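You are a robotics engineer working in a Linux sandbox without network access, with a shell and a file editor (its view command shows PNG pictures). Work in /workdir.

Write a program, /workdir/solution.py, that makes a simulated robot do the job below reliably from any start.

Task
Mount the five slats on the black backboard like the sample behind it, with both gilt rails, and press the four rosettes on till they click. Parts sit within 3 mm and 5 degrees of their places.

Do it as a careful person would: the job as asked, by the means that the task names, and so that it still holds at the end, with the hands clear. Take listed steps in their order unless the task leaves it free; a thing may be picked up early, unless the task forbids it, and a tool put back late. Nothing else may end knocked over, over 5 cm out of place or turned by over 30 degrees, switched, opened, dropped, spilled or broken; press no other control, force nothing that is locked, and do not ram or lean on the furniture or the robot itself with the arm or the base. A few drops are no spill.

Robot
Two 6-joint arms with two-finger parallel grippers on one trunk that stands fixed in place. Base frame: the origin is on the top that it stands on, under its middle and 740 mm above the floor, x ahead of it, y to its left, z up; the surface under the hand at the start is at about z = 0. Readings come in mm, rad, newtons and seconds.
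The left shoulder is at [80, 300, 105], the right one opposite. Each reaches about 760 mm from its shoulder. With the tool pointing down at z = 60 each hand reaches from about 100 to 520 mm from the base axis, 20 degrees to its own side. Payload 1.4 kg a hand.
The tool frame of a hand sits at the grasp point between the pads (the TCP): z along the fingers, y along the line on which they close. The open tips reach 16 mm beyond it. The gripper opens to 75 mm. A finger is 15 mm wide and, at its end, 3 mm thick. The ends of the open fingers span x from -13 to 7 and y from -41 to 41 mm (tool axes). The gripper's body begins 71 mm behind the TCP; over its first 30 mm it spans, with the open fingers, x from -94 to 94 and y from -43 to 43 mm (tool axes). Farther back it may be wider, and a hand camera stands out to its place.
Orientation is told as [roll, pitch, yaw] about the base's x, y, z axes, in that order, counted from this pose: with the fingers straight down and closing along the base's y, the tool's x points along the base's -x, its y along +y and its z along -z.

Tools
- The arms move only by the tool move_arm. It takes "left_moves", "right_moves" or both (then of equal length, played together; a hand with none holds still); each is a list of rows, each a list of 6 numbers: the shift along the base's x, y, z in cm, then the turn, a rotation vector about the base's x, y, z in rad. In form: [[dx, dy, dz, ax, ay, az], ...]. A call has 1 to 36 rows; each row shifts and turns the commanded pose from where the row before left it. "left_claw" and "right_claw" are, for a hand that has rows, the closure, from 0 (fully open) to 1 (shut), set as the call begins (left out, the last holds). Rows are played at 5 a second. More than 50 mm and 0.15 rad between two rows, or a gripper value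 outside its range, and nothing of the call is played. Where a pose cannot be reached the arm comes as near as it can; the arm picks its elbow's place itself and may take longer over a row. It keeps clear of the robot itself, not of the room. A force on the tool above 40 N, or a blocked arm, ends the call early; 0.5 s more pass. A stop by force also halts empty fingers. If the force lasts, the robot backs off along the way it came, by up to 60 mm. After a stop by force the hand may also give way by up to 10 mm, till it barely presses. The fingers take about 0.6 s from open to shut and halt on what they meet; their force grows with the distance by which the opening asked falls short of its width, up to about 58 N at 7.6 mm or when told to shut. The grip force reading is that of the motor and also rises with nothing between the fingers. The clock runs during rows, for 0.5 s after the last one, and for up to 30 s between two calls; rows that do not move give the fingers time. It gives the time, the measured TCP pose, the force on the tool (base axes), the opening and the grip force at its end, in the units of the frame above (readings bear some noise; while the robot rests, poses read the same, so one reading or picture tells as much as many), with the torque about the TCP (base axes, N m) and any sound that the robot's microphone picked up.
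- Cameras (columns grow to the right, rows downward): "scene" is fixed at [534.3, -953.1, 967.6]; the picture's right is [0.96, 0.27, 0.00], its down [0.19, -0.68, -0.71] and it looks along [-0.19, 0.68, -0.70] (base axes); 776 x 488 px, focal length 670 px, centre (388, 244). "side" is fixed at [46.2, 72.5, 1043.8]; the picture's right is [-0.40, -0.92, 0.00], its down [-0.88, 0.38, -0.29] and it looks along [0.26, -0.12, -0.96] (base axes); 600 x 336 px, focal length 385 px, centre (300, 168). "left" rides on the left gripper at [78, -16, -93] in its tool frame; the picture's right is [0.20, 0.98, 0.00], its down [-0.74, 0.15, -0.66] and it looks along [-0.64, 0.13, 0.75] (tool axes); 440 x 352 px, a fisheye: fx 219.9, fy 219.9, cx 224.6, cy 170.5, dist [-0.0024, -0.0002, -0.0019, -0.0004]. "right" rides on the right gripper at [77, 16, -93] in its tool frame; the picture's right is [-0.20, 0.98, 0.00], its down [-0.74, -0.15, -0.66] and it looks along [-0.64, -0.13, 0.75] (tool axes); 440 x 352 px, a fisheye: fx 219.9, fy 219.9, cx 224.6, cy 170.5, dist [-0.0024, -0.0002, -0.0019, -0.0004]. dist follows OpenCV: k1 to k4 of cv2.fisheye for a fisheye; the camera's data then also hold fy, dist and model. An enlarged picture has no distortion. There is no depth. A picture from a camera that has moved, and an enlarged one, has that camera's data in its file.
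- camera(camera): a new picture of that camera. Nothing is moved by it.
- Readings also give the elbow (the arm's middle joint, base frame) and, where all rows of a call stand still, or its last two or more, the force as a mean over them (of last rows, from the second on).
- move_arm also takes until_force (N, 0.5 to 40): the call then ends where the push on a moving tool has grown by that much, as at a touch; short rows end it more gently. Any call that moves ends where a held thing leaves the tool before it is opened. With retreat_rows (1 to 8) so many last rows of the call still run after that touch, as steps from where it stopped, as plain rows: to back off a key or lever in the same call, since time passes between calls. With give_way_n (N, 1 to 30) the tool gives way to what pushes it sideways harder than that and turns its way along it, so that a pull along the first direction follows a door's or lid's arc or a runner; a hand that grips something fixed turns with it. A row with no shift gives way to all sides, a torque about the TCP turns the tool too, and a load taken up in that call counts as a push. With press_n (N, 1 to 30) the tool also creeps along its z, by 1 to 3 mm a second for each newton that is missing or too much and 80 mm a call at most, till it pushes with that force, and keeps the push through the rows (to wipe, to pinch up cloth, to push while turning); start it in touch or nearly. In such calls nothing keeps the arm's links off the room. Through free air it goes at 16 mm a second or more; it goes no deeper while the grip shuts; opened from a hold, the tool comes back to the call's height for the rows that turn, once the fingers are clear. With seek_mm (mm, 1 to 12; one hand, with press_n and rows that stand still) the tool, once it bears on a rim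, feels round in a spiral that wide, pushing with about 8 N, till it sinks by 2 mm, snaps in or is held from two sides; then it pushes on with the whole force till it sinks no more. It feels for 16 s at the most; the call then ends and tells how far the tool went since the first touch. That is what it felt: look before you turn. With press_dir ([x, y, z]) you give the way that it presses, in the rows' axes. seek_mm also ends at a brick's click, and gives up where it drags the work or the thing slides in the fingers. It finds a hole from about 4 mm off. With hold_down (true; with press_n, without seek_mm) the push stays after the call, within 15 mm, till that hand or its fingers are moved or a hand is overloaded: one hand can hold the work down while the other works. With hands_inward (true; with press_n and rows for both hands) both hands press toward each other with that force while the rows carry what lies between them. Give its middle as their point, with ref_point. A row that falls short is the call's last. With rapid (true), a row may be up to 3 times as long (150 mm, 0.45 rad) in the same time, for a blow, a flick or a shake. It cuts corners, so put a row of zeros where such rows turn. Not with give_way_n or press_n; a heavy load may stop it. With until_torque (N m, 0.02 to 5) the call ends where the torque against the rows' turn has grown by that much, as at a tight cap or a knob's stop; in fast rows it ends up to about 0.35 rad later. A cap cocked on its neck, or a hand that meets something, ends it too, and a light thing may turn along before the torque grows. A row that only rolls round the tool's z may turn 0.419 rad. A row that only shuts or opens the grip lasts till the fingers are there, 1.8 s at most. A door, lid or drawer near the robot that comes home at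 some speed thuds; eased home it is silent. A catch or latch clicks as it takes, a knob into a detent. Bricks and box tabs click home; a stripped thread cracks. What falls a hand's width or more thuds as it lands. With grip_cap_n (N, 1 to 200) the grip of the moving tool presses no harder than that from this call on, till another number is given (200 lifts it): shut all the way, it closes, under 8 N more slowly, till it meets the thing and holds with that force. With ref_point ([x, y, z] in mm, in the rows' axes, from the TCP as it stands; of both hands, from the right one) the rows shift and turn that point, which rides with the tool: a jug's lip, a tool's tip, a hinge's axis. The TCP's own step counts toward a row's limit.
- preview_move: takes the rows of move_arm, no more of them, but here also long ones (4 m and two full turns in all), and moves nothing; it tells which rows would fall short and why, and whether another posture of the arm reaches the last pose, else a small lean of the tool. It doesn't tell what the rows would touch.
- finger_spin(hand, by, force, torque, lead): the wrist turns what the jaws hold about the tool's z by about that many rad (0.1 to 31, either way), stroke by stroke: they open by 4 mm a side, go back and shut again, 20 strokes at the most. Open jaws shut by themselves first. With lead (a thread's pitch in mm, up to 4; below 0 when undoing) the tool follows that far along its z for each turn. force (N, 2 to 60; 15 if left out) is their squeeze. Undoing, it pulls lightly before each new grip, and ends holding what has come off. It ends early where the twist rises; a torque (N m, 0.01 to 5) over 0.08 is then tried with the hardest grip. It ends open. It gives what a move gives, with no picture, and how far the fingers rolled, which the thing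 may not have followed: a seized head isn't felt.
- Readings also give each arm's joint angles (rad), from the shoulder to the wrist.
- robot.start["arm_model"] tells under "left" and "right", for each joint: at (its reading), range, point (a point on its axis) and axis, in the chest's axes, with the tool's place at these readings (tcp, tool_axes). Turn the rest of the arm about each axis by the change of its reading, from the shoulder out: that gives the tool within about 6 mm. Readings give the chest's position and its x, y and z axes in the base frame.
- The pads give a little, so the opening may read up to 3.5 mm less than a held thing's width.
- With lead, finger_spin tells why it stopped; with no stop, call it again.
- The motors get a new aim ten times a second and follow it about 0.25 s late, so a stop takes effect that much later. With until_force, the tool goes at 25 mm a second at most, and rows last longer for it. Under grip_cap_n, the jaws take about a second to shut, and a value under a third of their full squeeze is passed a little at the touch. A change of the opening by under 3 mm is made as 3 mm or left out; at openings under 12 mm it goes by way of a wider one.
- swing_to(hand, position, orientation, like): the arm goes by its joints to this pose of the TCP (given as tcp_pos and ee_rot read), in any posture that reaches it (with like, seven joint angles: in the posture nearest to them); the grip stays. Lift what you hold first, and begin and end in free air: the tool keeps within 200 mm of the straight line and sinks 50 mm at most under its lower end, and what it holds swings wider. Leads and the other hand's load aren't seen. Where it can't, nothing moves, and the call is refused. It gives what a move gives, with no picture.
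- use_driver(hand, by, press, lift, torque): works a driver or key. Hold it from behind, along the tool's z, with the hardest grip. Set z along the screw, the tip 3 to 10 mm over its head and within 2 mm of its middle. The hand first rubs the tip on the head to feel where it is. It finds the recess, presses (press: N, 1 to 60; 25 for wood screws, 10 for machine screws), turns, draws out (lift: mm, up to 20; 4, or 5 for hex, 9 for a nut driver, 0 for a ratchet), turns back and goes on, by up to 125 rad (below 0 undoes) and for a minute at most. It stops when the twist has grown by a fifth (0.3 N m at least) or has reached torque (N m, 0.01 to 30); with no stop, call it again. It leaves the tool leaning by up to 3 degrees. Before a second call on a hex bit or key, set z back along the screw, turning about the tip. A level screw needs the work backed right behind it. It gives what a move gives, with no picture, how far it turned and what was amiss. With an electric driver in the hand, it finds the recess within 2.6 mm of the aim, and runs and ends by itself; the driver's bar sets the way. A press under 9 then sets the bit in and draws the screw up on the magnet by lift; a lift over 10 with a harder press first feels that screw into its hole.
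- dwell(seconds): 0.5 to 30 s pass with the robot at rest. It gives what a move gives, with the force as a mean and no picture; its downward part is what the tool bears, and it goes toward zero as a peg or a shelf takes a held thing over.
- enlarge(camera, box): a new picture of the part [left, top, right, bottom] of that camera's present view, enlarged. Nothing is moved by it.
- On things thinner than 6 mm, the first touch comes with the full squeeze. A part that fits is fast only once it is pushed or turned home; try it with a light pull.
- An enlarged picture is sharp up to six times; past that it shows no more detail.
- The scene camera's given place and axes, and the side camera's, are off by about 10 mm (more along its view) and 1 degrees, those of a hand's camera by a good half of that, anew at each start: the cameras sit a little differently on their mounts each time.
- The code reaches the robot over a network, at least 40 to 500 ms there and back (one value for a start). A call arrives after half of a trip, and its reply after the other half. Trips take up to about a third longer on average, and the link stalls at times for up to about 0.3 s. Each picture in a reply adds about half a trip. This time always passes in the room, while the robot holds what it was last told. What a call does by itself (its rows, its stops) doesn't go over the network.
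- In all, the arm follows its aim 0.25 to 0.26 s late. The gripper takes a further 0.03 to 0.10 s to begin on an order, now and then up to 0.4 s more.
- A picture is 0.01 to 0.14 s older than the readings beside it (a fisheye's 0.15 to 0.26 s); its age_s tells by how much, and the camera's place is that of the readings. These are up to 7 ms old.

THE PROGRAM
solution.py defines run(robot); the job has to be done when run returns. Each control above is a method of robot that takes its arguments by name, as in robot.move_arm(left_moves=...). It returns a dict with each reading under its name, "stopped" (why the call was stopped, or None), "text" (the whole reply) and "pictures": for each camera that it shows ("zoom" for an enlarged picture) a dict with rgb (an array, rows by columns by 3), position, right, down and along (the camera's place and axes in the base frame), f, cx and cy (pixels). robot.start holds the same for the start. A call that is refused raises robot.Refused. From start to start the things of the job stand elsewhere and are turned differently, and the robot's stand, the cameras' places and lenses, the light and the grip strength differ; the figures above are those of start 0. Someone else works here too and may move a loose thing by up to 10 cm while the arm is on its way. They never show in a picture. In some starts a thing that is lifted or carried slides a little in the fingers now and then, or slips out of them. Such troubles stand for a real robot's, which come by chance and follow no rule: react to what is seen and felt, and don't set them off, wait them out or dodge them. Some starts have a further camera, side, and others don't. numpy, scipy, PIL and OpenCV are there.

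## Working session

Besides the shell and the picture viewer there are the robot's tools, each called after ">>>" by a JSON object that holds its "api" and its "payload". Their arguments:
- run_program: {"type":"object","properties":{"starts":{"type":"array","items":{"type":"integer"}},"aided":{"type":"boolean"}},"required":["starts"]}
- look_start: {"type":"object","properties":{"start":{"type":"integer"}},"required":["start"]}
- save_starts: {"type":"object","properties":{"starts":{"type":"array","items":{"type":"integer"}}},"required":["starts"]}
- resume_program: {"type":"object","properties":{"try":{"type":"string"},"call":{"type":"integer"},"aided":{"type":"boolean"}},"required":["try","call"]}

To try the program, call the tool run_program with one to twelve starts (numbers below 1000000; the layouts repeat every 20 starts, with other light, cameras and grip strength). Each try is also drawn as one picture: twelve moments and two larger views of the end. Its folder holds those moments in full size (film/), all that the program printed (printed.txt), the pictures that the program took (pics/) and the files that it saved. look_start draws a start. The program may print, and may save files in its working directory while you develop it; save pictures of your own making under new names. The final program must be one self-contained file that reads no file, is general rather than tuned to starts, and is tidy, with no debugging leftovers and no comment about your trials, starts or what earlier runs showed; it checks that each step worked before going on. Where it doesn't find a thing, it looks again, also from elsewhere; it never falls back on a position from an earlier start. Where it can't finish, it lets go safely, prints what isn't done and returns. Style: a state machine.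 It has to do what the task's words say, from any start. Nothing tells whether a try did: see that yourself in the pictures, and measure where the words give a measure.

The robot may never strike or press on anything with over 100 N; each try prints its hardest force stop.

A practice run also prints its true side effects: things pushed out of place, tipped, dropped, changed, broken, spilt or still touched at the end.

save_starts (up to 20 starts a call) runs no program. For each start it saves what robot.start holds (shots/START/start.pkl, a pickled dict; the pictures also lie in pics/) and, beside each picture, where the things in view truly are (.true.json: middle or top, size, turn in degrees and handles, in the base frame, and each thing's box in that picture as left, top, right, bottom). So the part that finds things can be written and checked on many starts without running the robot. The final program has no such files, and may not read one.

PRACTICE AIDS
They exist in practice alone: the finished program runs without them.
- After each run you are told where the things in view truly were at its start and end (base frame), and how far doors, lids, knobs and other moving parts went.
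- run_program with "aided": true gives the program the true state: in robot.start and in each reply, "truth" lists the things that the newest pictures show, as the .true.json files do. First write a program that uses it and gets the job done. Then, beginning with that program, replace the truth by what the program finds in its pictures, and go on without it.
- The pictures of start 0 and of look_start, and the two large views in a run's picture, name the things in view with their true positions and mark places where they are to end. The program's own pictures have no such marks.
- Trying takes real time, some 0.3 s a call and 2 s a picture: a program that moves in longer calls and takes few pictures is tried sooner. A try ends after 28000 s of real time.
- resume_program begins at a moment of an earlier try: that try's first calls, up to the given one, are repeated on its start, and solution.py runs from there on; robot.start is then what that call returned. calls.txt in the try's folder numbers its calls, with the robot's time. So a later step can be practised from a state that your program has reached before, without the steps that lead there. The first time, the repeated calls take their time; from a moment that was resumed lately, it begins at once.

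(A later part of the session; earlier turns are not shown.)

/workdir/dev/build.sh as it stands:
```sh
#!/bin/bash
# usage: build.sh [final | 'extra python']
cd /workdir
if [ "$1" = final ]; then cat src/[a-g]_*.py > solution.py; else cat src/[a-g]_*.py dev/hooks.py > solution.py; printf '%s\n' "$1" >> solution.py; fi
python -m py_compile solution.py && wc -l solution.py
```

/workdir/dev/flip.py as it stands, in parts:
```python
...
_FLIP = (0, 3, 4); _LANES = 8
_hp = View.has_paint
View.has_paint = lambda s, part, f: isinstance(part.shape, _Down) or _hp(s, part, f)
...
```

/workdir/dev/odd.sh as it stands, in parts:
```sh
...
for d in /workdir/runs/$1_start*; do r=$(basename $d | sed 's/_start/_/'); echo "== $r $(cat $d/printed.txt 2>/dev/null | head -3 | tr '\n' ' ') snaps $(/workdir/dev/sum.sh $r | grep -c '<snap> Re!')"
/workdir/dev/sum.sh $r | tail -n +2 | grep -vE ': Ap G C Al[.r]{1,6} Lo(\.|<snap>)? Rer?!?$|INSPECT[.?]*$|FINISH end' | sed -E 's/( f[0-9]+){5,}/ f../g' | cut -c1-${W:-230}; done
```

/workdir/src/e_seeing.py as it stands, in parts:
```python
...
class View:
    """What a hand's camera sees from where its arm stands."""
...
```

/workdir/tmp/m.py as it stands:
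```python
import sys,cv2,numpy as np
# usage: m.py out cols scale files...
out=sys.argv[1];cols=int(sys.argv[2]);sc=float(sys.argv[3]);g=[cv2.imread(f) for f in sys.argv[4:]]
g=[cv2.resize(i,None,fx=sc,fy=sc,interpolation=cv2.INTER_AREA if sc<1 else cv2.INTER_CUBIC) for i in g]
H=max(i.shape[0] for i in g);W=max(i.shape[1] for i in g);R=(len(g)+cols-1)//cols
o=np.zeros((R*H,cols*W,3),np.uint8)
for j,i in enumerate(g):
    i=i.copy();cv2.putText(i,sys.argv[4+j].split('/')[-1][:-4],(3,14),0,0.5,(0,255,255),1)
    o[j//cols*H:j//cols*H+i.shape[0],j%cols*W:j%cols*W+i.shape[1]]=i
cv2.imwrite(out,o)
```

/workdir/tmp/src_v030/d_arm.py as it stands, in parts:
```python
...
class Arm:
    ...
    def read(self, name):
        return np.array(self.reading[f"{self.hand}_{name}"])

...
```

>>> {"api": "run_program", "payload": {"starts": [1461,1492,1516]}}

```text
start 1461: the program ran to its end; ended at 804 s after 267 calls; force stops 0; side effects: none; picture: runs/033_start1461/film.png
truly, at the start (base frame, mm): small red slat middle [325.0, -271.0, 6.0], turned -85.0 degrees; small blue slat middle [237.0, 253.0, 6.0], turned -88.0 degrees; small purple slat middle [263.0, -180.0, 6.0], turned -98.0 degrees; small green slat middle [265.0, 415.0, 6.0], turned -94.0 degrees; small orange slat middle [282.0, 325.0, 6.0], turned -95.0 degrees; gilt rail middle [428.0, 224.0, 6.0], turned -90.0 degrees; gilt rail middle [447.0, -140.0, 6.0], turned -90.0 degrees; red rosette middle [553.0, 230.0, 9.0], turned 64.0 degrees; red rosette middle [480.0, 280.0, 9.0], turned 122.0 degrees; red rosette middle [572.0, -179.0, 9.0], turned 116.0 degrees; red rosette middle [545.0, -234.0, 9.0], turned 108.0 degrees; brass thumb nut middle [414.0, -378.0, 8.0],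 turned 90.0 degrees; medium butterfly key middle [319.0, -377.0, 11.0], turned -86.0 degrees; brass thumb nut middle [414.0, -441.0, 8.0], turned 90.0 degrees; pale batten middle [264.0, -443.0, 9.0], turned -89.0 degrees; large butterfly key middle [214.0, -377.0, 11.0], turned -95.0 degrees
truly, at the end (base frame, mm): small red slat middle [238.0, -291.0, 6.0], turned -84.0 degrees; small blue slat middle [273.0, 92.0, 26.0], turned -90.0 degrees; small purple slat middle [277.0, 38.0, 26.0], turned -90.0 degrees; small green slat middle [273.0, -15.0, 26.0], turned -90.0 degrees; small orange slat middle [267.0, -70.0, 26.0], turned -90.0 degrees; gilt rail middle [428.0, 224.0, 6.0], turned -90.0 degrees; gilt rail middle [447.0, -140.0, 6.0], turned -90.0 degrees; red rosette middle [553.0, 230.0, 9.0], turned 64.0 degrees; red rosette middle [480.0, 280.0, 9.0], turned 122.0 degrees; red rosette middle [572.0, -179.0, 9.0], turned 116.0 degrees; red rosette middle [545.0, -234.0, 9.0], turned 108.0 degrees; large butterfly key middle [214.0, -377.0, 11.0], turned -95.0 degrees; medium butterfly key middle [319.0, -377.0, 11.0], turned -86.0 degrees; pale batten middle [264.0, -443.0, 9.0], turned -89.0 degrees; brass thumb nut middle [414.0, -378.0, 8.0], turned 90.0 degrees; brass thumb nut middle [414.0, -441.0, 8.0], turned 90.0 degrees

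start 1492: the program ran to its end; ended at 926 s after 286 calls; force stops 0; side effects: none; picture: runs/033_start1492/film.png
truly, at the start (base frame, mm): small red slat middle [236.0, -227.0, 6.0], turned -80.0 degrees; small blue slat middle [267.0, 304.0, 6.0], turned -85.0 degrees; small purple slat middle [284.0, -138.0, 6.0], turned -95.0 degrees; small green slat middle [308.0, 465.0, 6.0], turned -82.0 degrees; small orange slat middle [378.0, 383.0, 6.0], turned -83.0 degrees; gilt rail middle [497.0, 266.0, 6.0], turned -90.0 degrees; gilt rail middle [491.0, -69.0, 6.0], turned -83.0 degrees; red rosette middle [564.0, 290.0, 9.0], turned 65.0 degrees; red rosette middle [449.0, 293.0, 9.0], turned 86.0 degrees; red rosette middle [588.0, -158.0, 9.0], turned 73.0 degrees; red rosette middle [562.0, -212.0, 9.0], turned 90.0 degrees; medium butterfly key middle [369.0, -327.0, 11.0], turned -86.0 degrees; brass thumb nut middle [464.0, -328.0, 8.0], turned 90.0 degrees; brass thumb nut middle [464.0, -391.0, 8.0], turned 90.0 degrees; pale batten middle [314.0, -393.0, 9.0], turned -89.0 degrees; large butterfly key middle [264.0, -327.0, 11.0], turned -95.0 degrees
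truly, at the end (base frame, mm): small red slat middle [239.0, -229.0, 6.0], turned -80.0 degrees; small blue slat middle [323.0, 142.0, 26.0], turned -90.0 degrees; small purple slat middle [327.0, 89.0, 26.0], turned -90.0 degrees; small green slat middle [323.0, 34.0, 26.0], turned -90.0 degrees; small orange slat middle [317.0, -20.0, 26.0], turned -90.0 degrees; gilt rail middle [497.0, 266.0, 6.0], turned -90.0 degrees; gilt rail middle [491.0, -69.0, 6.0], turned -83.0 degrees; red rosette middle [564.0, 290.0, 9.0], turned 65.0 degrees; red rosette middle [449.0, 293.0, 9.0], turned 86.0 degrees; red rosette middle [588.0, -158.0, 9.0], turned 73.0 degrees; red rosette middle [562.0, -212.0, 9.0], turned 90.0 degrees; large butterfly key middle [264.0, -327.0, 11.0], turned -95.0 degrees; medium butterfly key middle [369.0, -327.0, 11.0], turned -86.0 degrees; pale batten middle [314.0, -393.0, 9.0], turned -89.0 degrees; brass thumb nut middle [464.0, -328.0, 8.0], turned 90.0 degrees; brass thumb nut middle [464.0, -391.0, 8.0], turned 90.0 degrees

start 1516: the program ran to its end; ended at 858 s after 270 calls; force stops 0; side effects: none; picture: runs/033_start1516/film.png
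truly, at the start (base frame, mm): small red slat middle [251.0, -301.0, 6.0], turned -78.0 degrees; small blue slat middle [279.0, 259.0, 6.0], turned -93.0 degrees; small purple slat middle [274.0, -184.0, 6.0], turned -86.0 degrees; small green slat middle [243.0, 411.0, 6.0], turned -89.0 degrees; small orange slat middle [210.0, 337.0, 6.0], turned -91.0 degrees; gilt rail middle [442.0, 214.0, 6.0], turned -89.0 degrees; gilt rail middle [433.0, -171.0, 6.0], turned -96.0 degrees; red rosette middle [523.0, 252.0, 9.0], turned 119.0 degrees; red rosette middle [627.0, 261.0, 9.0], turned 119.0 degrees; red rosette middle [532.0, -208.0, 9.0], turned 78.0 degrees; red rosette middle [494.0, -303.0, 9.0], turned 86.0 degrees; brass thumb nut middle [414.0, -378.0, 8.0], turned 90.0 degrees; medium butterfly key middle [319.0, -377.0, 11.0], turned -86.0 degrees; brass thumb nut middle [414.0, -441.0, 8.0], turned 90.0 degrees; pale batten middle [264.0, -443.0, 9.0], turned -89.0 degrees; large butterfly key middle [214.0, -377.0, 11.0], turned -95.0 degrees
truly, at the end (base frame, mm): small red slat middle [278.0, -302.0, 6.0], turned -77.0 degrees; small blue slat middle [272.0, 92.0, 26.0], turned -90.0 degrees; small purple slat middle [277.0, 39.0, 26.0], turned -90.0 degrees; small green slat middle [273.0, -16.0, 26.0], turned -90.0 degrees; small orange slat middle [267.0, -70.0, 26.0], turned -90.0 degrees; gilt rail middle [442.0, 214.0, 6.0], turned -89.0 degrees; gilt rail middle [433.0, -171.0, 6.0], turned -96.0 degrees; red rosette middle [523.0, 252.0, 9.0], turned 119.0 degrees; red rosette middle [627.0, 261.0, 9.0], turned 119.0 degrees; red rosette middle [532.0, -208.0, 9.0], turned 78.0 degrees; red rosette middle [494.0, -303.0, 9.0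], turned 86.0 degrees; medium butterfly key middle [319.0, -377.0, 11.0], turned -86.0 degrees; brass thumb nut middle [414.0, -378.0, 8.0], turned 90.0 degrees; large butterfly key middle [214.0, -377.0, 11.0], turned -95.0 degrees; pale batten middle [264.0, -443.0, 9.0], turned -89.0 degrees; brass thumb nut middle [414.0, -441.0, 8.0], turned 90.0 degrees
```

```bash
cd /workdir && for r in 1461 1492 1516; do echo == $r; dev/sum.sh 033_$r | tail -n +2 | sed -E 's/( f[0-9]+){5,}/ f../g' | cut -c1-260 | head -9; done;  grep -A16 "TAKE_OVER" runs/033_start1492/trace.txt | grep -E "measure|mv|plan" | sed -E 's/ +/ /g; s/array//g' | cut -c1-200 | head -9; f=$(grep -A16 TAKE_OVER runs/033_start1492/trace.txt | grep measure | head -1 | sed -E 's/^\[([0-9]+).*/\1/'); python tmp/m.py tmp/o.png 2 0.7 $(ls runs/033_start1492/ov/$(printf %03d $f)_*.jpg | head -2)
```

```text
== 1461
58 red R(149,-302 y6 l10)->(25,-32 y-10)~ c1.8: Ap G OFFER TAKE_OVER red L(35,-25 y-0 l0)->(0,81 y0)~ c2.7:? C Alr.r. Lo Rer
82 red R(129,-306 y5 l10)->(25,-32 y-10)~ c1.8: Ap G OFFER TAKE_OVER red L(36,-26 y-0 l-0)->(0,81 y0)~ c3.7:? C Alr.r. Lo Rer
105 red R(132,-306 y5 l-0)->(25,-32 y0)~ c3.3: Ap G OFFER TAKE_OVER red L(35,-25 y0 l0)->(0,81 y0)~ c2.4:? C Alr.r. Lo Rer
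128 red R(128,-305 y5 l20)->(25,-32 y-20)~ c3.7: Ap G OFFER TAKE_OVER red L(34,-25 y-0 l-0)->(0,81 y0)~ c3.2:? C Alr.r. Lo Rer
151 red R(148,-304 y5 l20)->(25,-32 y-20)~ c3.8: Ap G OFFER TAKE_OVER red L(35,-25 y0 l0)->(0,81 y0)~ c2.4:? C Alr.r. Lo Rer
179 orange L(19,293 y-6 l20)->(0,-108 y0) c3.4: Ap G C Al.... Lo. Re!
201 blue L(-25,219 y0 l-0)->(0,54 y0) c0.1: Ap G C Al... Lo. Re!
220 green L(2,383 y-6 l-0)->(0,-54 y0) c3.1: Ap G C Al.. Lo. Re!
238 purple R(-7,-217 y-6 l-0)->(0,0 y0) c3.9: Ap G C Al... Lo. Re!
== 1492
58 red R(9,-299 y12 l10)->(-3,-87 y-10)~ c2.3: Ap G OFFER TAKE_OVER red L(6,-79 y10 l-0)->(0,81 y0)~ c3.3:? C Alr.r. Lo Rer
80 red R(-7,-308 y10 l10)->(-3,-87 y-10)~ c2.4: Ap G OFFER TAKE_OVER red L(4,-80 y10 l-1)->(0,81 y0)~ c2.9:? C Al.r. Lo Re
107 red R(-5,-307 y10 l-0)->(-3,-87 y0)~ c4.3: Ap G OFFER TAKE_OVER red L(5,-80 y11 l-1)->(0,81 y0)~ c3.1:? C Alr.r. Lo Rer
130 red R(-8,-309 y10 l20)->(-3,-87 y-20)~ c4.3: Ap G OFFER TAKE_OVER red L(7,-81 y10 l-1)->(0,81 y0)~ c3.5:? C Al.r. Lo Re
153 red R(12,-306 y10 l20)->(-3,-87 y-20)~ c4.4: Ap G OFFER TAKE_OVER red L(5,-81 y10 l-0)->(0,81 y0)~ c3.0:? C Al.r. Lo Rer
176 orange L(67,295 y6 l20)->(0,-108 y0) c2.2: Ap G C Al..... Lo. Re!
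200 blue L(-46,217 y6 l-0)->(0,54 y0) c0.6: Ap G C Al... Lo. Re!
219 green L(-4,376 y6 l-0)->(0,-54 y0) c3.4: Ap G C Al... Lo. Re!
239 purple R(-36,-226 y-6 l10)->(0,0 y0) c5.1: Ap G C Al.... Lo. Re!
== 1516
58 red R(72,-323 y12 l10)->(44,-41 y-10)~ c3.5: Ap G OFFER{ w 0.0 F None stopped in row 7 (right hand): the held thing left the tool; the commanded p} SEARCH f39 f85
67 red R(96,-326 y12 l10)->(44,-41 y-10)~ c3.5: Ap G OFFER TAKE_OVER red L(53,-34 y0 l0)->(0,81 y0)~ c2.2:? C Alr.r. Lo Rer
91 red R(78,-329 y12 l10)->(44,-41 y-10)~ c3.5: Ap G OFFER TAKE_OVER red L(55,-34 y0 l-0)->(0,81 y0)~ c1.1:? C Alr.r. Lo Rer
116 red R(81,-328 y12 l-0)->(44,-41 y0)~ c3.9: Ap G OFFER TAKE_OVER red L(52,-34 y0 l0)->(0,81 y0)~ c1.0:? C Alr.r. Lo Rer
139 red R(100,-323 y12 l-1)->(44,-41 y0)~ c4.2: Ap G OFFER TAKE_OVER red L(52,-35 y1 l0)->(0,81 y0)~ c1.1:? C Alr.r. Lo Rer
164 orange L(20,303 y0 l10)->(0,-108 y0) c8.9: Ap G C Al.. Lo. Re!
182 blue L(14,225 y0 l-0)->(0,54 y0) c0.1: Ap G C Al... Lo. Re!
201 green L(-19,375 y0 l-0)->(0,-54 y0) c3.2: Ap G C Al..... Lo. Re!
225 purple R(5,-224 y6 l-0)->(0,0 y0) c3.1: Ap G C Al.. Lo. Re!
[67 211s] plan red slat ('left', 'pick', ([ 6.08, -79.04, 158.27]), ([ 9.97, -0.48, -90.54]), 'to', ([ 0., 81., 20., 0., 0., 0.]), ([ 0., 10., 0.]), False, 3.3)
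[68 223s] mv l 36 {'left_claw': 0.0} [294.6, 57.9, 153.7] w 75.0 F None 
[69 226s] mv l 11 {'left_claw': 0.0} [296.8, 58.9, 152.6] w 75.0 F [-0.05, -0.03, 0.05] 
[70 226s] measure red slat None d None sup [42, 46, 42, 45]
[71 232s] mv l 26 {} [303.4, 496.6, 99.5] w 75.0 F [-0.57, -0.18, 0.0] 
[72 240s] mv r 36 {} [306.2, -209.0, 49.9] w 39.0 F None 
[73 243s] mv r 11 {} [307.1, -211.9, 50.0] w 39.0 F [0.44, 0.26, -0.23] 
[74 243s] measure red slat FACE DOWN [ -83.13 -319.46 30.78 -0.41 0.39 8.87] d [-0.32 0.46 0.31 -0.38 0.03 -0.67] sup [100]
[94 303s] plan red slat ('left', 'pick', ([ 3.83, -80.34, 157.99]), ([ 10.19, -0.56, -90.22]), 'to', ([ 0., 81., 20., 0., 0., 0.]), ([ 0., 10., 0.]), False, 2.9)
```

View /workdir/tmp/o.png

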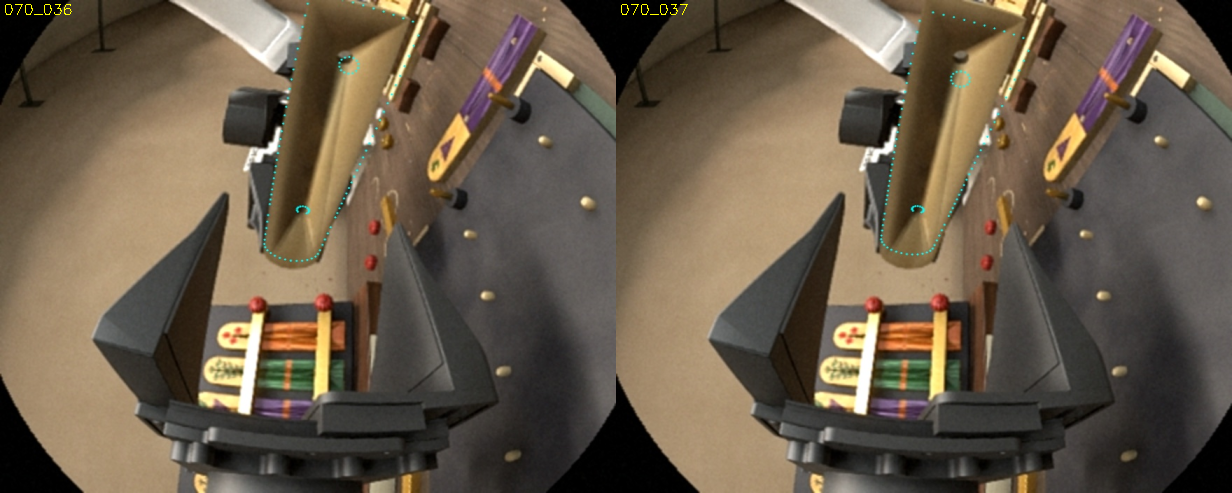

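```bash
cd /workdir && python - <<'E'
s=open('dev/flip.py').read()
s=s.replace("_hp = View.has_paint","""_me = View.measure
def _m(s, part, g, *a):
    r = _me(s, part, g, *a)
    return g if r is None and isinstance(part.shape, _Down) else r
View.measure = _m
_hp = View.has_paint""")
open('dev/flip.py','w').write(s)
E
tail -12 dev/flip.py; dev/build.sh "$(cat dev/flip.py)"
```

```text
        _say('FLIPPED'); self.part.shape = _Slat(self.part.shape.colour); self.part.tries = 0; return State.SEARCH
    return r
Job.choose, Job.take_over, Job.release = _c, _t, _r
_FLIP = (0, 3, 4); _LANES = 8
_me = View.measure
def _m(s, part, g, *a):
    r = _me(s, part, g, *a)
    return g if r is None and isinstance(part.shape, _Down) else r
View.measure = _m
_hp = View.has_paint
View.has_paint = lambda s, part, f: isinstance(part.shape, _Down) or _hp(s, part, f)
def _STOP(job, name, nxt): return (job.part and job.part.tries > 6) or name == 'release' and all(p.seat is not None for p in job.scene.parts[:5])
2080 solution.py
```

>>> {"api": "run_program", "payload": {"starts": [1541,1572]}}

```text
start 1541: the program ran to its end; ended at 1105 s after 337 calls; force stops 0; side effects: none; picture: runs/034_start1541/film.png
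truly, at the start (base frame, mm): small red slat middle [325.0, -271.0, 6.0], turned -85.0 degrees; small blue slat middle [237.0, 253.0, 6.0], turned -88.0 degrees; small purple slat middle [263.0, -180.0, 6.0], turned -98.0 degrees; small green slat middle [265.0, 415.0, 6.0], turned -94.0 degrees; small orange slat middle [282.0, 325.0, 6.0], turned -95.0 degrees; gilt rail middle [428.0, 224.0, 6.0], turned -90.0 degrees; gilt rail middle [447.0, -140.0, 6.0], turned -90.0 degrees; red rosette middle [553.0, 230.0, 9.0], turned 64.0 degrees; red rosette middle [480.0, 280.0, 9.0], turned 122.0 degrees; red rosette middle [572.0, -179.0, 9.0], turned 116.0 degrees; red rosette middle [545.0, -234.0, 9.0], turned 108.0 degrees; brass thumb nut middle [414.0, -378.0, 8.0], turned 90.0 degrees; medium butterfly key middle [319.0, -377.0, 11.0], turned -86.0 degrees; brass thumb nut middle [414.0, -441.0, 8.0], turned 90.0 degrees; pale batten middle [264.0, -443.0, 9.0], turned -89.0 degrees; large butterfly key middle [214.0, -377.0, 11.0], turned -95.0 degrees
truly, at the end (base frame, mm): small red slat middle [266.0, 146.0, 26.0], turned -90.0 degrees; small blue slat middle [273.0, 92.0, 26.0], turned -90.0 degrees; small purple slat middle [277.0, 38.0, 26.0], turned -90.0 degrees; small green slat middle [273.0, -16.0, 26.0], turned -90.0 degrees; small orange slat middle [267.0, -70.0, 26.0], turned -90.0 degrees; gilt rail middle [428.0, 224.0, 6.0], turned -90.0 degrees; gilt rail middle [447.0, -140.0, 6.0], turned -90.0 degrees; red rosette middle [553.0, 230.0, 9.0], turned 64.0 degrees; red rosette middle [480.0, 280.0, 9.0], turned 122.0 degrees; red rosette middle [572.0, -179.0, 9.0], turned 116.0 degrees; red rosette middle [545.0, -234.0, 9.0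], turned 108.0 degrees; black backboard middle [279.0, 38.0, 29.0], turned -90.0 degrees; large butterfly key middle [214.0, -377.0, 11.0], turned -95.0 degrees; medium butterfly key middle [319.0, -377.0, 11.0], turned -86.0 degrees; brass thumb nut middle [414.0, -378.0, 8.0], turned 90.0 degrees

start 1572: the program ran to its end; ended at 969 s after 329 calls; force stops 0; side effects: none; picture: runs/034_start1572/film.png
truly, at the start (base frame, mm): small red slat middle [236.0, -227.0, 6.0], turned -80.0 degrees; small blue slat middle [267.0, 304.0, 6.0], turned -85.0 degrees; small purple slat middle [284.0, -138.0, 6.0], turned -95.0 degrees; small green slat middle [308.0, 465.0, 6.0], turned -82.0 degrees; small orange slat middle [378.0, 383.0, 6.0], turned -83.0 degrees; gilt rail middle [497.0, 266.0, 6.0], turned -90.0 degrees; gilt rail middle [491.0, -69.0, 6.0], turned -83.0 degrees; red rosette middle [564.0, 290.0, 9.0], turned 65.0 degrees; red rosette middle [449.0, 293.0, 9.0], turned 86.0 degrees; red rosette middle [588.0, -158.0, 9.0], turned 73.0 degrees; red rosette middle [562.0, -212.0, 9.0], turned 90.0 degrees; medium butterfly key middle [369.0, -327.0, 11.0], turned -86.0 degrees; brass thumb nut middle [464.0, -328.0, 8.0], turned 90.0 degrees; brass thumb nut middle [464.0, -391.0, 8.0], turned 90.0 degrees; pale batten middle [314.0, -393.0, 9.0], turned -89.0 degrees; large butterfly key middle [264.0, -327.0, 11.0], turned -95.0 degrees
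truly, at the end (base frame, mm): small red slat middle [316.0, 196.0, 26.0], turned -89.0 degrees; small blue slat middle [322.0, 142.0, 26.0], turned -90.0 degrees; small purple slat middle [327.0, 88.0, 26.0], turned -90.0 degrees; small green slat middle [323.0, 34.0, 26.0], turned -90.0 degrees; small orange slat middle [317.0, -20.0, 26.0], turned -90.0 degrees; gilt rail middle [497.0, 266.0, 6.0], turned -90.0 degrees; gilt rail middle [491.0, -69.0, 6.0], turned -83.0 degrees; red rosette middle [564.0, 290.0, 9.0], turned 65.0 degrees; red rosette middle [449.0, 293.0, 9.0], turned 86.0 degrees; red rosette middle [588.0, -158.0, 9.0], turned 73.0 degrees; red rosette middle [562.0, -212.0, 9.0], turned 90.0 degrees; black backboard middle [329.0, 88.0, 29.0], turned -90.0 degrees; large butterfly key middle [264.0, -327.0, 11.0], turned -95.0 degrees; medium butterfly key middle [369.0, -327.0, 11.0], turned -86.0 degrees; brass thumb nut middle [464.0, -328.0, 8.0], turned 90.0 degrees
```

```bash
cd /workdir && for r in 1541 1572; do echo == $r; dev/sum.sh 034_$r | tail -n +2 | sed -E 's/( f[0-9]+){5,}/ f../g' | cut -c1-200; grep -A22 "TAKE_OVER" runs/034_start$r/trace.txt | grep -E "measure" | sed -E 's/ +/ /g; s/\[-?[0-9. -]+\] d/d/; s/d \[[^]]*\]//' | cut -c1-120 | tr '\n' ';'; echo; done
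```

```text
== 1541
58 red R(126,-304 y6 l10)->(26,-28 y-10)~ c1.5: Ap G OFFER TAKE_OVER red L(36,-20 y-0 l0)->(0,81 y0)~ c3.8:?? C Al.. Lo Re FLIPPED SEARCH f25 f72
88 red L(69,81 y0 l10)->(26,-40 y10)~ c1.5: Ap G OFFER TAKE_OVER red R(35,-48 y-0 l-0)->(0,-81 y0)~ c3.2: C Al.. Lo Re
116 red L(9,-81 y0 l20)->(0,108 y0) c2.2: Ap G C Al.. Lo. Re!
134 orange L(19,290 y-6 l20)->(0,-108 y0) c3.8: Ap G C Al..... Lo. Re!
159 blue L(-25,219 y0 l-0)->(0,54 y0) c3.4: Ap G C Al.... Lo. Re!
180 green L(63,376 y-6 l10)->(20,-40 y10)~ c1.7: Ap G OFFER TAKE_OVER green R(31,-47 y-0 l-1)->(0,-27 y0)~ c4.5: C Al.. Lo Re FLIPPED SEARCH f25 f69
210 green R(-28,-30 y-0 l-0)->(20,-28 y180)~ c2.8: Ap
213 green L(71,-28 y0 l10)->(20,-40 y10)~ c1.7: Ap G OFFER TAKE_OVER green R(31,-48 y-0 l-0)->(0,-27 y0)~ c3.1: C Al.. Lo Re
243 green R(12,-27 y-0 l0)->(0,-54 y0) c3.1: Ap G C Al... Lo. Re!
261 purple R(74,-226 y-6 l10)->(16,-28 y-10)~ c1.9: Ap G OFFER TAKE_OVER purple L(26,-20 y-0 l0)->(-20,230 y6)~ c4.1:?? C Al.. Lo Re FLIPPED SEARCH f25 f67
290 purple L(51,239 y6 l10)->(16,-40 y10)~ c1.8: Ap G OFFER TAKE_OVER purple R(28,-48 y0 l-1)->(-128,-40 y90)~ c4.5: C Al.. Lo Re
318 purple R(-126,-29 y90 l-0)->(0,0 y0) c4.3: Ap G C Al... Lo. Re! end 1104s
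[72 241s] measure red slat None d None sup [46, 42];[74 248s] measure red slat None d None sup [43, 39, 40, 32];[101 338s] measure red slat  sup [93];[103 345s] measure red slat  sup [90];[110 369s] measure red slat  sup [86];[194 632s] measure green slat  sup [79, 79];[196 639s] measure green slat  sup [70, 70];[228 748s] measure green slat  sup [88];[230 755s] measure green slat  sup [84];[237 780s] measure green slat  sup [91];[274 898s] measure purple slat None d None sup [44, 40, 47, 42];[276 905s] measure purple slat None d None sup [39, 27, 34, 30];[303 997s] measure purple slat  sup [94];[305 1004s] measure purple slat  sup [87];[312 1030s] measure purple slat  sup [96];
== 1572
58 red R(9,-302 y12 l10)->(4,-90 y-10)~ c2.3: Ap G OFFER TAKE_OVER red L(12,-85 y10 l-0)->(0,81 y0)~ c2.7:?? C Al.. Lo Re FLIPPED SEARCH f25 f68
86 red L(72,81 y0 l10)->(4,-102 y10)~ c1.1: Ap G OFFER TAKE_OVER red R(12,-107 y-10 l-1)->(0,-81 y0)~ c5.7: C Al.. Lo Re
114 red L(7,-80 y-0 l20)->(0,108 y0) c2.2: Ap G C Al... Lo. Re!
134 orange L(67,295 y6 l20)->(0,-108 y0) c2.3: Ap G C Al.. Lo. Re!
151 blue L(-28,216 y6 l-0)->(0,54 y0) c4.6: Ap G C Al... Lo. Re!
170 green L(57,383 y6 l10)->(-2,-102 y10)~ c1.1: Ap G OFFER TAKE_OVER green R(7,-108 y-10 l-1)->(0,-27 y0)~ c6.0: C Al.. Lo Re FLIPPED SEARCH f25 f69
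200 green L(-31,-24 y-0 l-0)->(50,-102 y0)~ c2.4: Ap
205 green L(72,-25 y-0 l10)->(-2,-102 y10)~ c1.1: Ap G OFFER TAKE_OVER green R(5,-108 y-10 l-1)->(0,-27 y0)~ c5.3: C Al.. Lo Re
233 green L(11,-29 y-0 l0)->(0,-54 y0) c3.1: Ap G C Al.. Lo. Re!
251 purple R(47,-235 y-6 l10)->(-6,-90 y-10)~ c2.6: Ap G OFFER TAKE_OVER purple L(2,-84 y10 l-0)->(-20,230 y6)~ c3.1:?? C Al?.. Lo Re FLIPPED SEARCH f25 f62
281 purple L(-25,229 y6 l-0)->(55,-102 y0)~ c2.4: Ap
284 purple L(57,238 y5 l10)->(-6,-102 y10)~ c1.1: Ap G OFFER TAKE_OVER purple R(2,-107 y-10 l-0)->(-128,40 y90)~ c5.9: C Al.. Lo Re
312 purple R(-128,49 y90 l10)->(0,0 y0) c5.0: Ap G C Al.. Lo. Re! end 969s
[70 208s] measure red slat None d None sup [57, 46, 57, 47];[72 214s] measure red slat None d None sup [41, 37, 36, 34];[99 295s] measure red slat  sup [84];[101 302s] measure red slat  sup [84];[108 323s] measure red slat  sup [89];[184 535s] measure green slat  sup [73, 73];[186 541s] measure green slat  sup [63, 55, 63, 64];[193 562s] measure green slat  sup [81];[218 640s] measure green slat  sup [86];[220 646s] measure green slat  sup [84];[227 667s] measure green slat  sup [87];[265 782s] measure purple slat None d None sup [55, 38, 54, 39];[267 789s] measure purple slat None d None sup [38, 39];[297 880s] measure purple slat  sup [85];[299 886s] measure purple slat  sup [84, 84];[306 910s] measure purple slat  sup [95];
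```

```bash
cd /workdir && rm -rf tmp/src_v035 && cp -r src tmp/src_v035 && dev/build.sh "" && awk 'length>120 {print FILENAME": "FNR": "length}' src/*.py
```

```text
2045 solution.py
```

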